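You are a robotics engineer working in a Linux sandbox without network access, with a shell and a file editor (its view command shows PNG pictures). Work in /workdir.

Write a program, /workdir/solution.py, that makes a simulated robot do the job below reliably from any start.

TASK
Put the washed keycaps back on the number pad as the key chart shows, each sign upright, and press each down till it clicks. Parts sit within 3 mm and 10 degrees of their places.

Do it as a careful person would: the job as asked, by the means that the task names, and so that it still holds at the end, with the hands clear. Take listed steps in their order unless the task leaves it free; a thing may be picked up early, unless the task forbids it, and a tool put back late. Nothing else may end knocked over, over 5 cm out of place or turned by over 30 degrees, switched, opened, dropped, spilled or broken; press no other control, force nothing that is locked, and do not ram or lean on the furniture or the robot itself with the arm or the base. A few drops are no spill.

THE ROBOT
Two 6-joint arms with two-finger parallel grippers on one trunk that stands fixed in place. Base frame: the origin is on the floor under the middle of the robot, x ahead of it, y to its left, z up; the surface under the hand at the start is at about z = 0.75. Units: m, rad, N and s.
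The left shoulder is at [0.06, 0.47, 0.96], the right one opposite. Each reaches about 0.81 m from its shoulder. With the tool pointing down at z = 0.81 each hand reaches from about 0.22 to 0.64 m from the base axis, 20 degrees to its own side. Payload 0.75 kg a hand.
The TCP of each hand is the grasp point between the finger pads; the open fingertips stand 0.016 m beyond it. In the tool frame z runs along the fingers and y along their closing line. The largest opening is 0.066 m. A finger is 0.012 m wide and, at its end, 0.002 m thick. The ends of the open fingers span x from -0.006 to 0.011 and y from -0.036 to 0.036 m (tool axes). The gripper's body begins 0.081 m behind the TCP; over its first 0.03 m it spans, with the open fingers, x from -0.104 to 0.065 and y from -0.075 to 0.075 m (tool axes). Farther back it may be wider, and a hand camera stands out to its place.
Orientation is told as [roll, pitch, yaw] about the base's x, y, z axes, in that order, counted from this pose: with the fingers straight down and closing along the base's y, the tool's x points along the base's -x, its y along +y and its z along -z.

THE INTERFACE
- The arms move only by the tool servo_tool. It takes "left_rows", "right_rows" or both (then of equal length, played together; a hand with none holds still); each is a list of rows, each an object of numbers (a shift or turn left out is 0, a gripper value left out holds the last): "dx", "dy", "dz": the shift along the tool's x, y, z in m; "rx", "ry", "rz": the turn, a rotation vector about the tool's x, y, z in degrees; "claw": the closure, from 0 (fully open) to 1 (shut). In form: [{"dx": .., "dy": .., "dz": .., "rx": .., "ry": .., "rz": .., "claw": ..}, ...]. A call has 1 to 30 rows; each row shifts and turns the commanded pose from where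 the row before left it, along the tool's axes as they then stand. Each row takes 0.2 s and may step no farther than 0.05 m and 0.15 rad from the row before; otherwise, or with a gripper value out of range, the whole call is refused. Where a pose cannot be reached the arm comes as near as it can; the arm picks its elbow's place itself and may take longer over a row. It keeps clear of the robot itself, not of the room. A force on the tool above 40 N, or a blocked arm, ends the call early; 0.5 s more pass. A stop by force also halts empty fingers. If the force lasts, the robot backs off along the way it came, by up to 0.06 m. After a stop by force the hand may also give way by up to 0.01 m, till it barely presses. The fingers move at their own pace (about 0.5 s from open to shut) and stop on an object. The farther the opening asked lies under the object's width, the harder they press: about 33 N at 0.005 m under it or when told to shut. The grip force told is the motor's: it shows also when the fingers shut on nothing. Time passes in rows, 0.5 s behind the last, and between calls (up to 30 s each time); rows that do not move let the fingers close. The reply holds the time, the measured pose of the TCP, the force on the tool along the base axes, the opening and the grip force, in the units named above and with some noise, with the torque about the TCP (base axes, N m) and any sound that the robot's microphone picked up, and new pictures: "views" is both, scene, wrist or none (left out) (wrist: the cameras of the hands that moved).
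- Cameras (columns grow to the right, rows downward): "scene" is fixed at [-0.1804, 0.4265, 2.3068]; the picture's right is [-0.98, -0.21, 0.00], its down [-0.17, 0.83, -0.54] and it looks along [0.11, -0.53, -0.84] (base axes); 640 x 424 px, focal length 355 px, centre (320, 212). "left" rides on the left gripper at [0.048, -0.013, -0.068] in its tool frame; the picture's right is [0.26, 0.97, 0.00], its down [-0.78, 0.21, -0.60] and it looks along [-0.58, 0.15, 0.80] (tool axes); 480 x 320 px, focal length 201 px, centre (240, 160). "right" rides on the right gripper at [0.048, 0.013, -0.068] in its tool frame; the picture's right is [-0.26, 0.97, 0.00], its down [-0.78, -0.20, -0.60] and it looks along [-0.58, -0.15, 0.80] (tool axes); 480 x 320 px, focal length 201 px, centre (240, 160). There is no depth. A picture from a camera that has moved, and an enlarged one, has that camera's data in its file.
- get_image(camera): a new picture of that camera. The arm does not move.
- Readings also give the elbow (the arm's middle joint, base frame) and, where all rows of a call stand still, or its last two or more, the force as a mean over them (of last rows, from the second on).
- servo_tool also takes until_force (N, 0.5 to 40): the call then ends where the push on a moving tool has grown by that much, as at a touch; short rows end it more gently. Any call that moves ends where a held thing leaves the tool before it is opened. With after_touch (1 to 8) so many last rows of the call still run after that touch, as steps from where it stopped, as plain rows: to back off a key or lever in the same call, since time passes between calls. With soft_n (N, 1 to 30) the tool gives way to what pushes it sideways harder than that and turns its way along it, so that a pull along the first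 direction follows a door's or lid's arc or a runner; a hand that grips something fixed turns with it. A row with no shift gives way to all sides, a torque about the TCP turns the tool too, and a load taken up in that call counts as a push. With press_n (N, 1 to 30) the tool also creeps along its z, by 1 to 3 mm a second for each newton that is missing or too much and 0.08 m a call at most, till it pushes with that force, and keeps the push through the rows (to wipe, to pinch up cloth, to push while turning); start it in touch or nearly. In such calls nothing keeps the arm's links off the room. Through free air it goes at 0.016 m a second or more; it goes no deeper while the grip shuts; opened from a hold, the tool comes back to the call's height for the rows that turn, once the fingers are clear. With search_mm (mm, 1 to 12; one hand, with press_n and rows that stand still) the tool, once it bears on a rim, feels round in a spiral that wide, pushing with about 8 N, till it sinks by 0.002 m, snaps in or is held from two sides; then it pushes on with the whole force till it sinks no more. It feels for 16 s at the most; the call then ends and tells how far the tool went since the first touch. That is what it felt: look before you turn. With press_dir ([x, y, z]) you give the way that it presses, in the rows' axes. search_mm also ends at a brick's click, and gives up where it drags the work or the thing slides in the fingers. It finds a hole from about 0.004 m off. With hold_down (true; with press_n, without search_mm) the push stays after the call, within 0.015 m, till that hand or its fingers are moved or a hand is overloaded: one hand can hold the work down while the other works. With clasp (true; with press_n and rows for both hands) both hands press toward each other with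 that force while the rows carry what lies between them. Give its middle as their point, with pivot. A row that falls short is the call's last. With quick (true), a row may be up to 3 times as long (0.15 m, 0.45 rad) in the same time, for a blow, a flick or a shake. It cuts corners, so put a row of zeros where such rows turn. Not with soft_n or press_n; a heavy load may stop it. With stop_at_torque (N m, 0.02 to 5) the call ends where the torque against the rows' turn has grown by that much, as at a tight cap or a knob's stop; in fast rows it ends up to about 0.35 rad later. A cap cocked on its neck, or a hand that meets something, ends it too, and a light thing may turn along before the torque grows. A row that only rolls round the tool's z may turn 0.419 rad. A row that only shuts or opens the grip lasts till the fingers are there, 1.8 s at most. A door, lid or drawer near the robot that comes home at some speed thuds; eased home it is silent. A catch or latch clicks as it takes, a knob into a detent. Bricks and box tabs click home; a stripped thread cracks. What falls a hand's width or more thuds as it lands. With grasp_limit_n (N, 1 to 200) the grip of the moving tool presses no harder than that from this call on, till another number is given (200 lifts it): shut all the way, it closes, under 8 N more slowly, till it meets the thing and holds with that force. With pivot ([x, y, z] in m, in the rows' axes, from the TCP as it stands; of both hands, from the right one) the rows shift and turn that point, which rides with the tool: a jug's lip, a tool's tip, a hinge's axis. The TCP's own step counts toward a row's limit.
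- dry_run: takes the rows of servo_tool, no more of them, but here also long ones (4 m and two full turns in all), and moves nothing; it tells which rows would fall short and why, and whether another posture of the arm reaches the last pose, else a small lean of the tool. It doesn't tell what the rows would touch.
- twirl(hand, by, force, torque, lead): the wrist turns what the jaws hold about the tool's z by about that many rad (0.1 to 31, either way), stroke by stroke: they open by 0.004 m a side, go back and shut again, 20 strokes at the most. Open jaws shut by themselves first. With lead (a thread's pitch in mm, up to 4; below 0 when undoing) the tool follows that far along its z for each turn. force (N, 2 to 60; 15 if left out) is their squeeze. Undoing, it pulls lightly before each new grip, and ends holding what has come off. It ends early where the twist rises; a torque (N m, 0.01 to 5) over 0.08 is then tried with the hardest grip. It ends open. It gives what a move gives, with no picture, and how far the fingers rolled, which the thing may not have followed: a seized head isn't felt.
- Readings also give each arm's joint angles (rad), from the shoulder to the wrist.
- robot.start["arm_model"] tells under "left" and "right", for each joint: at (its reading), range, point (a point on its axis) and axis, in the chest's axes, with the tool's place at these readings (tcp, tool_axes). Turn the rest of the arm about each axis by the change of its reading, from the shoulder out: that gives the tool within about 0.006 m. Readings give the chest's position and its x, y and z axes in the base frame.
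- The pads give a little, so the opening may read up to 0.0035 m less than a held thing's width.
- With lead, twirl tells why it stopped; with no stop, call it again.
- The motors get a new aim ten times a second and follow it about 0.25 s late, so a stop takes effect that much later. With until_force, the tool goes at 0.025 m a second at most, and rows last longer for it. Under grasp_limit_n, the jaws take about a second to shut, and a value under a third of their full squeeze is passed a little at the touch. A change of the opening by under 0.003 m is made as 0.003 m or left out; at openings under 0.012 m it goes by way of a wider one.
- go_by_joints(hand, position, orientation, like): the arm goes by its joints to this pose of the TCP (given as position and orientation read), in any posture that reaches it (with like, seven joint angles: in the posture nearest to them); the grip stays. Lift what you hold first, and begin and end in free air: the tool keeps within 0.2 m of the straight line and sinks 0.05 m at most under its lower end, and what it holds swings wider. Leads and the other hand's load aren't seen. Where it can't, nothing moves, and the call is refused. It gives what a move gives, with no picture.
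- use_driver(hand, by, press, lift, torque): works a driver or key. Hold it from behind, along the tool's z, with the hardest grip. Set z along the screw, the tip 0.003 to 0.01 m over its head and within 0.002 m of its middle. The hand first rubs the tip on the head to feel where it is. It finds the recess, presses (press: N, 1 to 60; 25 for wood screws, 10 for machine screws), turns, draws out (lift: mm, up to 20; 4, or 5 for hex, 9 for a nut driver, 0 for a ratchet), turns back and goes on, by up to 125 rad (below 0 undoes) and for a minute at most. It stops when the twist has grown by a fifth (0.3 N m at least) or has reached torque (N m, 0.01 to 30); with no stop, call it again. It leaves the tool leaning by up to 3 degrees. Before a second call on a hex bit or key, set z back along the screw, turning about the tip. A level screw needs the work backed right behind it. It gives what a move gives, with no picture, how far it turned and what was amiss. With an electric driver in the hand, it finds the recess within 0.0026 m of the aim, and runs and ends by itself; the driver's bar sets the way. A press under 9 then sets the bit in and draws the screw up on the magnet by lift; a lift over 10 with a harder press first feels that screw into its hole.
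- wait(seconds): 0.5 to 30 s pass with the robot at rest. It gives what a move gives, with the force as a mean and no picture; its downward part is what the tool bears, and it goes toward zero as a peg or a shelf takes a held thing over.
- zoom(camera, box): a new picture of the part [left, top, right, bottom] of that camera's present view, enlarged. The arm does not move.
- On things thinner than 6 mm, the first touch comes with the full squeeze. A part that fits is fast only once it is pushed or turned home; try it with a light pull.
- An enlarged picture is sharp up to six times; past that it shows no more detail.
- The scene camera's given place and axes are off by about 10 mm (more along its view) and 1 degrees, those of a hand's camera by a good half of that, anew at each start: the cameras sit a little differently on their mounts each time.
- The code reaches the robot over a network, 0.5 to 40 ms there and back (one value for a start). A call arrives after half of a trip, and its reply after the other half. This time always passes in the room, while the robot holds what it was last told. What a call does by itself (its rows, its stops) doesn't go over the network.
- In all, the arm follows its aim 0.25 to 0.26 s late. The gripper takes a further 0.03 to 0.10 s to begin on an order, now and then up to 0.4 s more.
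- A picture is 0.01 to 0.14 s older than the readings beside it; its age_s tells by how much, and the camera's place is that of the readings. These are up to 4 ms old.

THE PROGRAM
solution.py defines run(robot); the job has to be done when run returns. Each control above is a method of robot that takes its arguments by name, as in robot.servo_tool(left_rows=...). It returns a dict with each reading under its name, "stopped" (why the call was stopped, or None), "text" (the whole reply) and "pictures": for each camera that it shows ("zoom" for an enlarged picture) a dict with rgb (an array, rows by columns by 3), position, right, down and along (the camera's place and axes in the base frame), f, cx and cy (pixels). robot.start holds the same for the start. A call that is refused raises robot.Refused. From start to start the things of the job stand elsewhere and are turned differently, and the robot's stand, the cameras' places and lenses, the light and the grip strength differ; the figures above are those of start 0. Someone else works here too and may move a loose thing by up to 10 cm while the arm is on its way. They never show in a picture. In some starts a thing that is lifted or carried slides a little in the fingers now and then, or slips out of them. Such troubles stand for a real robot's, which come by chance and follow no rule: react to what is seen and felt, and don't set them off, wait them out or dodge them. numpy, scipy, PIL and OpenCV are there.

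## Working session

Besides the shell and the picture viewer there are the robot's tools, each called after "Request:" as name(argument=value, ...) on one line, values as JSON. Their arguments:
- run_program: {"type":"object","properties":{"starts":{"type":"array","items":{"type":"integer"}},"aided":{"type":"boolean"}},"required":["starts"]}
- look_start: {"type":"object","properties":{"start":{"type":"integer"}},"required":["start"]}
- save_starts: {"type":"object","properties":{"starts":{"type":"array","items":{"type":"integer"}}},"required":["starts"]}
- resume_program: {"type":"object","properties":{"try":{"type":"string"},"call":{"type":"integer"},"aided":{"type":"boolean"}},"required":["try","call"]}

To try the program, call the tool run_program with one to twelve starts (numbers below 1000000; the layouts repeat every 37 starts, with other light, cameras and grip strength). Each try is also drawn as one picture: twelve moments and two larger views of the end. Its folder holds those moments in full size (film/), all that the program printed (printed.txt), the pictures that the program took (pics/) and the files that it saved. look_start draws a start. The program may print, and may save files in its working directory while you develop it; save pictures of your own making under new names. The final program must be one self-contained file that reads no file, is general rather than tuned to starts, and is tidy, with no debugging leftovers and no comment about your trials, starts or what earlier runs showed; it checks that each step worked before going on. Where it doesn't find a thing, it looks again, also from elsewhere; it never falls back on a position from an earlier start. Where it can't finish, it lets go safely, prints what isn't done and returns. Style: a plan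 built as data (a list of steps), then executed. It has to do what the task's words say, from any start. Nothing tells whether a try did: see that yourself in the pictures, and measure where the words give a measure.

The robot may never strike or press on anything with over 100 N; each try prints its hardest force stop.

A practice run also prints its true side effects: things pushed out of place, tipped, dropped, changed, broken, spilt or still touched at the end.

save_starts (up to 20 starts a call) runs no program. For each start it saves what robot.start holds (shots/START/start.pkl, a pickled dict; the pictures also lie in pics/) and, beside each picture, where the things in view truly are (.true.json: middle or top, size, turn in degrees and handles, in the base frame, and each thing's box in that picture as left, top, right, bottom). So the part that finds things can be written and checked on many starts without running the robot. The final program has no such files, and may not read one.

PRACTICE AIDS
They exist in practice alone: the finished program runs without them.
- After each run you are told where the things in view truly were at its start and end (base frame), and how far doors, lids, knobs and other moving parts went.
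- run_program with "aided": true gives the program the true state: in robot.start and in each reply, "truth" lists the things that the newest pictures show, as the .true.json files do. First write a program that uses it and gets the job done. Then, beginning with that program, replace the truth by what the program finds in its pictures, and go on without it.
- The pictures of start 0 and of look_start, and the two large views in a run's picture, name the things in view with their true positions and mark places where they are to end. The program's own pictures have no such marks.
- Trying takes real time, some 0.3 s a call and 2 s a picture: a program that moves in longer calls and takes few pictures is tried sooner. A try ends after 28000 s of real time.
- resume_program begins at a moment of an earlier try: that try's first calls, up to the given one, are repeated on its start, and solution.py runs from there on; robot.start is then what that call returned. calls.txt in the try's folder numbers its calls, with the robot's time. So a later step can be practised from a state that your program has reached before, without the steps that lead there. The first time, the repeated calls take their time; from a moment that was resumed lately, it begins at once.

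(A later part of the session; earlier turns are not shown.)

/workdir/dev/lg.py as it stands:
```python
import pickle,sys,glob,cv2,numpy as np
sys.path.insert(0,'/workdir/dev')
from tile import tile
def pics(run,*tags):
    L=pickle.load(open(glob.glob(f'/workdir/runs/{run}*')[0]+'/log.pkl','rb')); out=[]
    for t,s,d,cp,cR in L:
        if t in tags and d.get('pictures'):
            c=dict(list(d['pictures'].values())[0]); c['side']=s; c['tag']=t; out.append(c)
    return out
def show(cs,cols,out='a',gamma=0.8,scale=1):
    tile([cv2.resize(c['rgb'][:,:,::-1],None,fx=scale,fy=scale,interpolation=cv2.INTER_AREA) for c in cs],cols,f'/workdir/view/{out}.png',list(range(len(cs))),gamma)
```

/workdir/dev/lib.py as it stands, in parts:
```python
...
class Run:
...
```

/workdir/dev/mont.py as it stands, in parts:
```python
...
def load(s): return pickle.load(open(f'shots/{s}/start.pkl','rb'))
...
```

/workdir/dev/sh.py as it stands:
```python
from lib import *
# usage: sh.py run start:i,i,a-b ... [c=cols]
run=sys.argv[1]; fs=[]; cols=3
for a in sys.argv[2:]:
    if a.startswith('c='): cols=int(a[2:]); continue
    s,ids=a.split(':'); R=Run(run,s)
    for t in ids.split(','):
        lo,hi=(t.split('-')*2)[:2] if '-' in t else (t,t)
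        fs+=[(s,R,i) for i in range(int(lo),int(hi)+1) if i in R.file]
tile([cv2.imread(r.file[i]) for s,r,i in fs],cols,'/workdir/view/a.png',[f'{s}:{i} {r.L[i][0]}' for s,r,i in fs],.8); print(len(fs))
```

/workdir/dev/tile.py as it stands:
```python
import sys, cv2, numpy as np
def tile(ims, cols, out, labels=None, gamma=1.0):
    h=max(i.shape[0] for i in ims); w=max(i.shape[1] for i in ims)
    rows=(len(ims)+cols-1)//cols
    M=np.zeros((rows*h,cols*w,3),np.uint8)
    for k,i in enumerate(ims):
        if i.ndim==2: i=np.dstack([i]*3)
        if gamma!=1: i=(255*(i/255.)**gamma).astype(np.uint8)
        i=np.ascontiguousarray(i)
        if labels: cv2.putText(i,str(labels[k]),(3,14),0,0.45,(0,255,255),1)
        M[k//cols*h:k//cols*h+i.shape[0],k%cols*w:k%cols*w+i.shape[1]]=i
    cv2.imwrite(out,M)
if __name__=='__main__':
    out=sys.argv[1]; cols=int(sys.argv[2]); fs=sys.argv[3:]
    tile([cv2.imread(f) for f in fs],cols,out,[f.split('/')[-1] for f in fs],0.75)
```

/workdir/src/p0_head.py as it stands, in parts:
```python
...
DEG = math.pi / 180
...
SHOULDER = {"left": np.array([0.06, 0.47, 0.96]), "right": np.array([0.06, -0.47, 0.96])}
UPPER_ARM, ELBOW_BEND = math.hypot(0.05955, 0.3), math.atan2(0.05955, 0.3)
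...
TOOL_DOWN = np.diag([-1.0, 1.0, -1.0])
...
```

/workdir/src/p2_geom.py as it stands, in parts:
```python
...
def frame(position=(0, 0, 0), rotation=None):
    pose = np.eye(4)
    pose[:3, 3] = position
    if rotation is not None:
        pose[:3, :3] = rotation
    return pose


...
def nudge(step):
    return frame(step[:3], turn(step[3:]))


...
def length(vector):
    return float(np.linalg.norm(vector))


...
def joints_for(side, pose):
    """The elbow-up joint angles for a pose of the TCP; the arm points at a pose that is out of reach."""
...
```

```bash
cd /workdir; cat > dev/t9.py <<'E'
from lib import *
def dump(run,s,lo,hi,side='right'):
    R=Run(run,s); print('--',s)
    for i in range(lo,hi+1):
        e=R.L[i]; r=e[2]
        if e[1]=='servo_tool' and side+'_position' in r:
            rows=e[3].get(side+'_rows',[]); print(i,e[0][-14:],r[side+'_position'],r[side+'_ft_force'],r[side+'_gripper_width'],len(rows),'dz%.1f'%(1e3*sum(x.get('dz',0) for x in rows)),r[side+'_joint angles'][1:4:2])
        elif e[4]: print(i,e[1],'true tool',e[4][1][:3,3].round(4),[t['centre'] for t in r.get('truth',[]) if 'keycap' in t['name'] and length(t['centre']-e[4][1][:3,3])<.06][:2] if isinstance(r.get('truth'),list) else type(r.get('truth')))
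    return R
if __name__=='__main__':
    dump('015',4,395,402); dump('015',19,530,536); dump('015',17,313,321); dump('015',20,469,476)
E
python3 dev/t9.py; python3 dev/sh.py 015 4:399,503 19:533 17:316,323 20:472,477 17:110
```

```text
-- 4
395 seat/pick [0.3045, 0.0138, 0.84] [-5.3, -11.9, 0.8] 0.0383 16 dz100.6 [0.784, 1.096]
396 seat/pick [0.3092, 0.018, 0.8328] [-6.9, -10.9, 1.4] 0.0383 3 dz9.0 [0.805, 1.08]
397 zoom true tool [0.3265 0.0059 0.8304] []
398 seat/pick [0.3096, 0.0225, 0.7947] [-4.2, -9.4, 2.7] 0.0383 6 dz35.7 [0.881, 1.068]
399 zoom true tool [0.3269 0.0104 0.7919] [[0.308, 0.01, 0.764]]
400 t/pick/descend [0.3119, 0.0269, 0.7868] [5.0, 8.8, 11.4] 0.0383 5 dz14.4 [0.897, 1.068]
401 t/pick/descend [0.3122, 0.0272, 0.7868] [3.6, 7.7, 11.2] 0.0383 4 dz-0.3 [0.894, 1.073]
402 let_go [0.3152, 0.0295, 0.7911] [-5.3, -9.2, -0.2] 0.0383 1 dz-14.4 [0.892, 1.059]
-- 19
530 shift/pick [0.6005, -0.1458, 0.8274] [-12.8, -8.5, 0.8] 0.038 15 dz194.1 [0.862, 1.049]
531 zoom true tool [ 0.6009 -0.1524  0.8258] []
532 shift/pick [0.6021, -0.1428, 0.7987] [2.5, 2.2, 3.6] 0.038 5 dz30.3 [0.911, 1.061]
533 zoom true tool [ 0.6021 -0.1494  0.797 ] [[0.606, -0.145, 0.764]]
534 t/pick/descend [0.6042, -0.1421, 0.7901] [-0.2, 0.3, 10.4] 0.038 6 dz15.6 [0.925, 1.066]
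535 t/pick/descend [0.6036, -0.1407, 0.7897] [3.0, 2.7, 14.6] 0.038 5 dz3.6 [0.927, 1.068]
536 let_go [0.6034, -0.1403, 0.7901] [3.8, 2.7, 4.3] 0.0382 1 dz-16.6 [0.925, 1.068]
-- 17
313 seat/pick [0.3424, 0.0289, 0.8323] [-10.3, -18.6, -0.5] 0.038 16 dz134.4 [0.934, 0.834]
314 zoom true tool [0.3506 0.0188 0.8281] []
315 seat/pick [0.3444, 0.0301, 0.8004] [2.5, 4.7, 3.9] 0.038 5 dz37.3 [0.976, 0.86]
316 zoom true tool [0.3521 0.0196 0.7966] [[0.345, 0.024, 0.764]]
317 t/pick/descend [0.3441, 0.027, 0.7793] [-4.5, -10.9, 2.6] 0.038 6 dz17.3 [1.009, 0.867]
318 t/pick/descend [0.3434, 0.0282, 0.7762] [8.5, 14.7, -1.9] 0.038 3 dz-11.1 [1.011, 0.878]
319 seat/pick [0.3425, 0.0283, 0.7747] [10.2, 18.3, 0.2] 0.0214 1 dz0.0 [1.009, 0.883]
320 seat/pick [0.3396, 0.0241, 0.8281] [-2.4, -4.7, -5.3] 0.0214 7 dz-63.0 [0.93, 0.855]
321 seat/thread [0.3381, 0.0227, 0.8348] [-2.0, -3.4, -5.3] 0.0214 3 dz-6.8 [0.93, 0.833]
-- 20
469 seat/pick [0.3077, -0.0017, 0.8287] [-6.5, -12.1, 0.4] 0.038 15 dz135.8 [0.731, 1.234]
470 zoom true tool [ 0.3087 -0.0185  0.8276] []
471 seat/pick [0.3173, 0.0017, 0.7948] [-5.0, -7.5, 2.5] 0.038 5 dz34.6 [0.803, 1.222]
472 zoom true tool [ 0.3186 -0.0154  0.794 ] [[0.315, -0.01, 0.764]]
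473 t/pick/descend [0.316, -0.0013, 0.7772] [2.3, 2.9, 3.8] 0.038 5 dz20.4 [0.827, 1.237]
474 seat/pick [0.3148, -0.0036, 0.7738] [-5.6, -9.7, 1.2] 0.0213 1 dz0.0 [0.834, 1.237]
475 seat/pick [0.3141, -0.0048, 0.8333] [-0.1, -1.2, -6.2] 0.0213 7 dz-81.8 [0.742, 1.199]
476 seat/thread [0.3696, -0.0903, 0.8378] [7.8, 11.2, -1.4] 0.0213 14 dz2.6 [0.59, 1.463]
8
```

View /workdir/view/a.png

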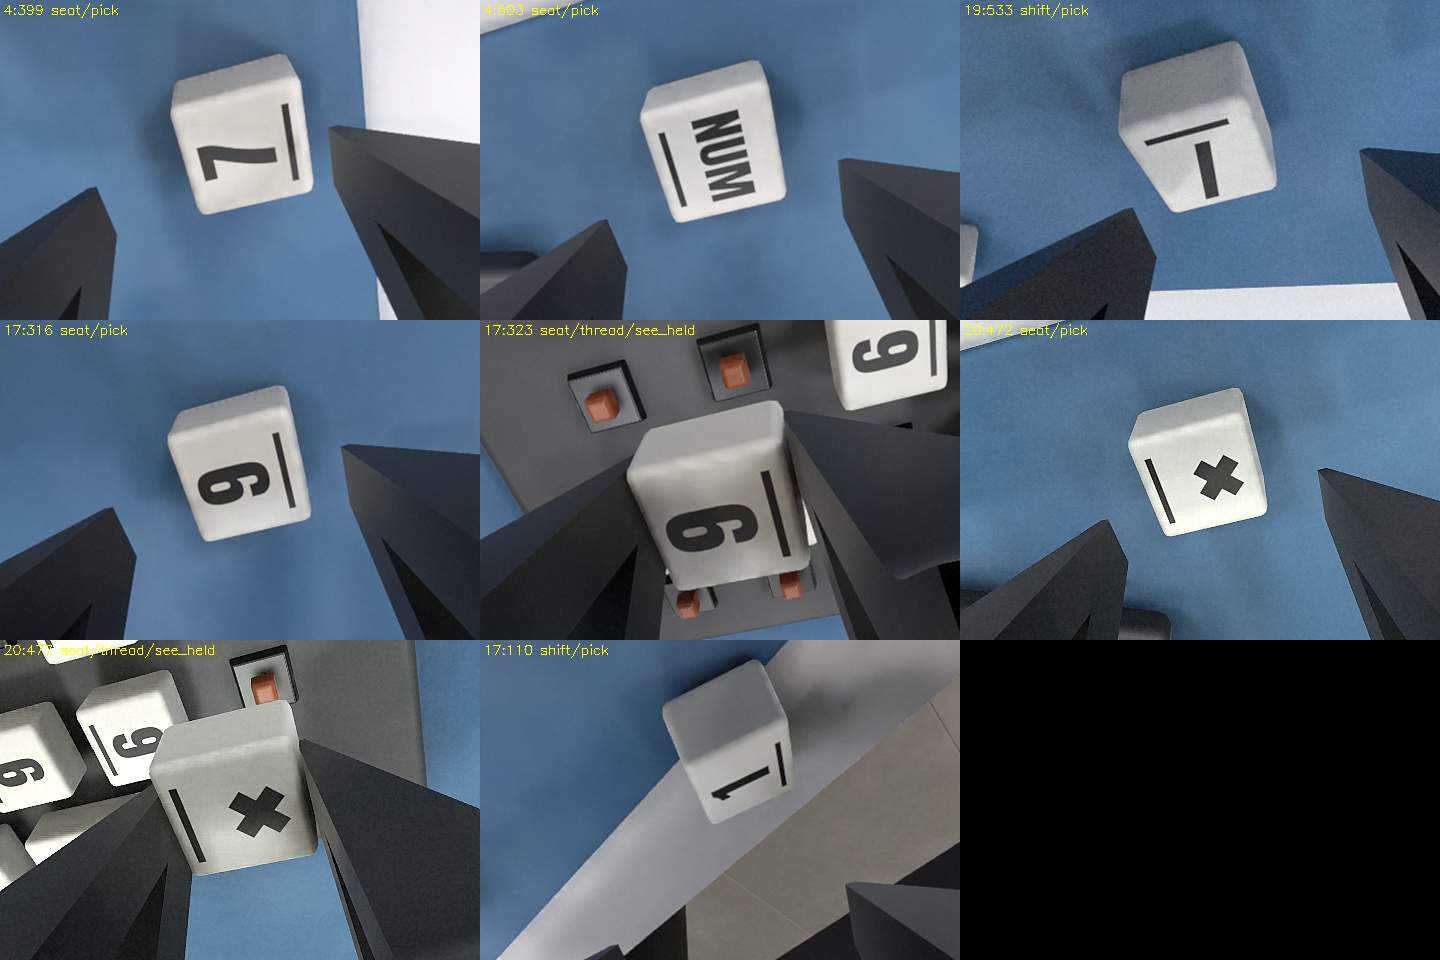

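```bash
cd /workdir; cat > dev/fr.py <<'E'
from lib import *
def moves(run,s):
    R=Run(run,s); st=pickle.load(open(f'/workdir/shots/{int(s)%37}/start.pkl','rb')); out=[]
    def rp(r,side): return frame(r[side+'_position'],Rotation.from_euler('xyz',r[side+'_orientation']).as_matrix()@TOOL_DOWN)
    aim={k:rp(st,k) for k in SHOULDER}; prev={k:joints_for(k,aim[k]) for k in SHOULDER}; clock=0
    for i,e in enumerate(R.L):
        r=e[2]
        if e[1]=='go_by_joints':
            k=e[3]['hand']; aim[k]=frame(e[3]['position'],Rotation.from_euler('xyz',e[3]['orientation']).as_matrix()@TOOL_DOWN)
        if e[1]!='servo_tool': continue
        for k in SHOULDER:
            rows=e[3].get(k+'_rows')
            if not rows: continue
            A=[joints_for(k,aim[k])]
            for w in rows:
                aim[k]=aim[k]@nudge(np.array([w.get(c,0)*(DEG if c[0]=='r' else 1) for c in('dx','dy','dz','rx','ry','rz')])); A.append(joints_for(k,aim[k]))
            P=rp(r,k); q=joints_for(k,P)
            out.append(dict(s=s,i=i,side=k,tag=e[0],A=np.array(A),q0=prev[k],q=q,P=P,F=np.array(r[k+'_ft_force']),t=r['clock'],claw=rows[0].get('claw'))); prev[k]=q
    return out
if __name__=='__main__':
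    M=[m for run,ss in(('015',(4,5,9,14,17,18,19,20,24,28,30,35)),('014',(11,31))) for s in ss for m in moves(run,s)]
    pickle.dump(M,open('/workdir/dev/moves.pkl','wb')); print(len(M))
E
cd dev; python3 fr.py; cat > fr2.py <<'E'
from lib import *
M=pickle.load(open('moves.pkl','rb'))
def lev(m):
    q=m['q']; e=UPPER_ARM*math.sin(q[1]+ELBOW_BEND); r=length((m['P'][:3,3]-.1*m['P'][:3,2]-SHOULDER[m['side']])[:2]); return r,r-e
for j in (1,2,0,3,4,5):
  for d in (1,-1):
    X=[];Y=[];G=[]
    for m in M:
        if 'slide' in m['tag'] or 'push' in m['tag'] or m['P'][2,3]<.803 and 'descend' not in m['tag'] or len(m['A'])<4: continue
        A=m['A'][:,j]
        if d*(m['q'][j]-m['q0'][j])>.012 and np.all(d*np.diff(A[-5:])>-1e-6) and d*(A[-2]-A[-3])>5e-4:
            X.append([1,*lev(m),abs(A[-2]-A[-3])]); Y.append((m['q'][j]-A[-1])*1e3); G.append((m['s'],m['side']))
    X=np.array(X);Y=np.array(Y); X[:,1:3]-=(.4,.22)
    c=least_squares(lambda c:X@c-Y,np.zeros(4),loss='soft_l1').x; r=Y-X@c
    gm={g:np.median(r[[x==g for x in G]]) for g in set(G)}; r2=r-np.array([gm[g] for g in G])
    print(j,d,len(Y),'sd %.1f'%Y.std(),'coef',c.round(1),'res %.1f'%r.std(),'groups %.1f'%np.std(list(gm.values())),'within %.1f'%r2.std(),np.percentile(r2,[1,5,95,99]).round(1))
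E
python3 fr2.py
```

```text
6777
1 1 1695 sd 5.4 coef [-11.3  40.9 -29.7  -9.4] res 4.9 groups 3.1 within 3.9 [-9.8 -6.2  6.5  9.7]
1 -1 1654 sd 11.1 coef [ 24.7  94.1 -50.   27.2] res 5.1 groups 3.2 within 4.0 [-9.5 -6.4  6.5  9.9]
2 1 1097 sd 6.8 coef [ -7.  -26.8  21.4 -19.2] res 6.2 groups 2.6 within 5.6 [-13.8  -9.2   8.8  14.2]
2 -1 1728 sd 8.4 coef [  7.1 -29.7   7.3  27. ] res 8.0 groups 3.9 within 6.8 [-17.9 -10.8  10.5  16.6]
0 1 833 sd 3.7 coef [-3.   0.5  7.2 13.7] res 3.7 groups 1.7 within 3.3 [-8.1 -5.6  5.3  8.5]
0 -1 948 sd 4.2 coef [  3.6  16.1 -36.1  -2.6] res 3.9 groups 1.9 within 3.4 [-8.9 -5.1  5.6  9.8]
3 1 619 sd 8.5 coef [  4.9 -25.8  -3.2 -32.2] res 8.4 groups 4.2 within 7.1 [-19.6 -14.5  10.8  13.7]
3 -1 674 sd 8.4 coef [  1.7  18.3 -24.8  44. ] res 8.4 groups 4.8 within 6.9 [-14.2 -10.5  13.7  18.2]
4 1 1792 sd 6.5 coef [ -2.4  20.7   3.6 -40.7] res 6.0 groups 2.6 within 5.2 [-12.5  -8.2   8.7  12.6]
4 -1 1430 sd 6.2 coef [  3.2  27.6 -14.   42.5] res 5.8 groups 2.7 within 4.9 [-11.1  -7.8   7.9  11.7]
5 1 1025 sd 7.0 coef [ -3.4   9.8 -24.5   3.6] res 6.9 groups 2.8 within 6.3 [-14.7  -9.9  10.3  14.7]
5 -1 981 sd 6.9 coef [ 1.6  1.1 24.4  2.9] res 6.8 groups 3.4 within 5.9 [-14.2  -9.8   9.4  14. ]
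```

```bash
cd /workdir; wc -l src/*.py; ls dev runs
```

```text
   47 src/p0_head.py
   48 src/p1_signs.py
  113 src/p2_geom.py
  414 src/p3_vision.py
  192 src/p4_arm.py
  189 src/p5_desk.py
  542 src/p6_job.py
 1545 total
dev:
a2.py
a3.py
a4.py
build.sh
capviews.pkl
ed.py
fr.py
fr2.py
g1.py
g2.py
g3.py
good_014.py
lay.py
lg.py
lib.py
mksigns.py
mont.py
moves.pkl
padviews.pkl
plantest.py
polys.pkl
sh.py
skimg.py
spy.py
t1.py
t2.py
t3.py
t4.py
t5.py
t6.py
t7.py
t8.py
t9.py
tile.py
tr.sh
x1.py
x2.py
x3.py
x4.py
x5.py
x6.py
xcommon.py
xlib.py

runs:
002_start1
004_start0
005_start0
005_start38
006_start0
007_start0
008_start11
009_start11
010_start11
011_start11
012_start11
013_start11
014_start11
014_start31
015_start14
015_start17
015_start18
015_start19
015_start20
015_start24
015_start28
015_start30
015_start35
015_start4
015_start5
015_start9
```

```bash
cd /workdir; cat src/p0_head.py src/p2_geom.py
```

```text
"""Put the washed keycaps back on the number pad as the key chart shows."""
import collections
import functools
import itertools
import math
import re

import cv2
import numpy as np
from scipy.optimize import least_squares
from scipy.spatial.transform import Rotation

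MM = 0.001
DEG = math.pi / 180
UP = np.array([0.0, 0.0, 1.0])

# The arms: shoulders, link lengths and the hand's tool frame when it points straight down.
SHOULDER = {"left": np.array([0.06, 0.47, 0.96]), "right": np.array([0.06, -0.47, 0.96])}
UPPER_ARM, ELBOW_BEND = math.hypot(0.05955, 0.3), math.atan2(0.05955, 0.3)
FOREARM, HAND = 0.3, 0.1998
TOOL_DOWN = np.diag([-1.0, 1.0, -1.0])
FINGERTIP = 16 * MM
FULL_OPENING = 66 * MM
EASY_STRETCH, FULL_STRETCH = 0.56, 0.59  # from the shoulder to the wrist
TRAVEL_Z = 0.838
GRIP_DEPTH = 8 * MM  # of the fingertips below the top of what they grip
PICK_PLAY, PAD_PLAY = 8 * MM, 4 * MM  # between an open finger and a loose cap, or a seated one
HAND_CORNERS = MM * np.array([*itertools.product((-104, 65), (-35, 35), (-81, -111)),
                              *itertools.product((-35, 35), (-75, 75), (-81, -111)),
                              *itertools.product((-26, 26), (-59, 59), [-45]),
                              *itertools.product((-6, 11), (-24, 24), [16])])
STAND_EDGE, STAND_TOP, COLUMN_RADIUS = 0.177, 0.85, 0.11  # the slab and the columns that carry the arms
STIFFNESS = np.array([265.0, 227.0])  # of the shoulder and the elbow, in N m per rad

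# The things. A cap's frame lies in the middle of its top, with y toward the top of its sign.
# The pad's frame lies in the middle of its stems, with y toward the top row.
BOARD_Z = 0.756
CAP_WIDTH, CAP_HEIGHT, ROUNDING, PITCH = 22 * MM, 16 * MM, 1.6 * MM, 33 * MM
PAD_Z = BOARD_Z + 20.8 * MM
STEM_TOP, SEATED_TOP = 4.2 * MM, 13 * MM
PAD_MIDDLE, PAD_HALF = np.array([0, 8 * MM, 0]), np.array([75 * MM, 98 * MM])
CELLS = [(column, row) for row in range(4) for column in range(3)] + [(3, 0), (3, 1.5), (3, 3.5), (0.5, 4), (2, 4)]
STEMS = np.array([[(column - 1.5) * PITCH, (2 - row) * PITCH, 0.0] for column, row in CELLS])
LONG_CAPS = {"0": (1, 0), "+": (0, 1), "ENT": (0, 1)}

CHART_PITCH, CHART_SIGN_SCALE = 50 * MM, 1.36
CHART_EDGES = (-0.31, 0.13)  # of the sheet, from the middle of its keys

# ---------------------------------------------------------------- geometry

def frame(position=(0, 0, 0), rotation=None):
    pose = np.eye(4)
    pose[:3, 3] = position
    if rotation is not None:
        pose[:3, :3] = rotation
    return pose


def turn(vector):
    return Rotation.from_rotvec(np.array(vector, float)).as_matrix()


def turn_of(rotation):
    return Rotation.from_matrix(rotation).as_rotvec()


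def about_y(angle):
    c, s = math.cos(angle), math.sin(angle)
    return np.array([[c, 0, s], [0, 1, 0], [-s, 0, c]])


def about_z(angle):
    c, s = math.cos(angle), math.sin(angle)
    return np.array([[c, -s, 0], [s, c, 0], [0, 0, 1]])


def nudge(step):
    return frame(step[:3], turn(step[3:]))


def step_of(pose):
    return np.concatenate([pose[:3, 3], turn_of(pose[:3, :3])])


def inverse(pose):
    return frame(-pose[:3, :3].T @ pose[:3, 3], pose[:3, :3].T)


def carry(pose, points):
    """Points of a pose's frame in the outer frame; a stack of poses gives a stack of such points."""
    moved = np.asarray(points) @ np.swapaxes(pose[..., :3, :3], -1, -2)
    return moved + (pose[:3, 3] if pose.ndim == 2 else pose[:, None, :3, 3])


def level(x, y, z, yaw):
    return frame((x, y, z), about_z(yaw))


def yaw_of(pose):
    return math.atan2(pose[1, 0] - pose[0, 1], pose[0, 0] + pose[1, 1])


def flat(pose):
    return level(*pose[:3, 3], yaw_of(pose))


def is_tipped(pose):
    return abs(pose[2, 2]) < math.cos(9 * DEG)


def wrap(angle):
    return (angle + math.pi) % (2 * math.pi) - math.pi


def raised(pose, height):
    return frame(UP * height) @ pose


def length(vector):
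    return float(np.linalg.norm(vector))


def tool_pose(side, joints):
    """The TCP's pose at these joint angles (waist and rolls counted as on the right arm)."""
    waist = about_z(joints[0])
    forearm = waist @ about_y(joints[1] + joints[2])
    tool = forearm @ about_z(joints[3]) @ about_y(joints[4]) @ about_z(joints[5])
    elbow = SHOULDER[side] + (waist @ about_y(joints[1] + ELBOW_BEND))[:, 2] * UPPER_ARM
    return frame(elbow + forearm[:, 2] * FOREARM + tool[:, 2] * HAND, tool)


def wrist_of(side, pose):
    """The wrist as seen from the shoulder with the TCP at this pose, or at each pose of a stack."""
    return pose[..., :3, 3] - HAND * pose[..., :3, 2] - SHOULDER[side]


def stretch(side, pose):
    return np.linalg.norm(wrist_of(side, pose), axis=-1)


def joints_for(side, pose):
    """The elbow-up joint angles for a pose of the TCP; the arm points at a pose that is out of reach."""
    x, y, z = wrist_of(side, pose).T
    span = np.clip(stretch(side, pose), 0.05, UPPER_ARM + FOREARM - 1e-6)
    waist, slope = np.arctan2(y, x), np.arctan2(np.hypot(x, y), z)
    upper = slope - np.arccos((UPPER_ARM ** 2 + span ** 2 - FOREARM ** 2) / (2 * UPPER_ARM * span))
    lower = slope + np.arccos((FOREARM ** 2 + span ** 2 - UPPER_ARM ** 2) / (2 * FOREARM * span))
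    hand = Rotation.from_euler("yz", np.transpose([lower, waist])).inv().as_matrix() @ pose[..., :3, :3]
    return np.array([waist, upper - ELBOW_BEND, lower - upper + ELBOW_BEND, np.arctan2(hand[..., 1, 2], hand[..., 0, 2]),
                     np.arccos(np.clip(hand[..., 2, 2], -1, 1)), np.arctan2(hand[..., 2, 1], -hand[..., 2, 0])])


def half_size(sign):
    return (CAP_WIDTH + PITCH * np.array(LONG_CAPS.get(sign, (0, 0)))) / 2


def box_corners(half, low, high):
    return np.array([[a * half[0], b * half[1], z] for z in (low, high)
                     for a, b in ((-1, -1), (1, -1), (1, 1), (-1, 1))])
```

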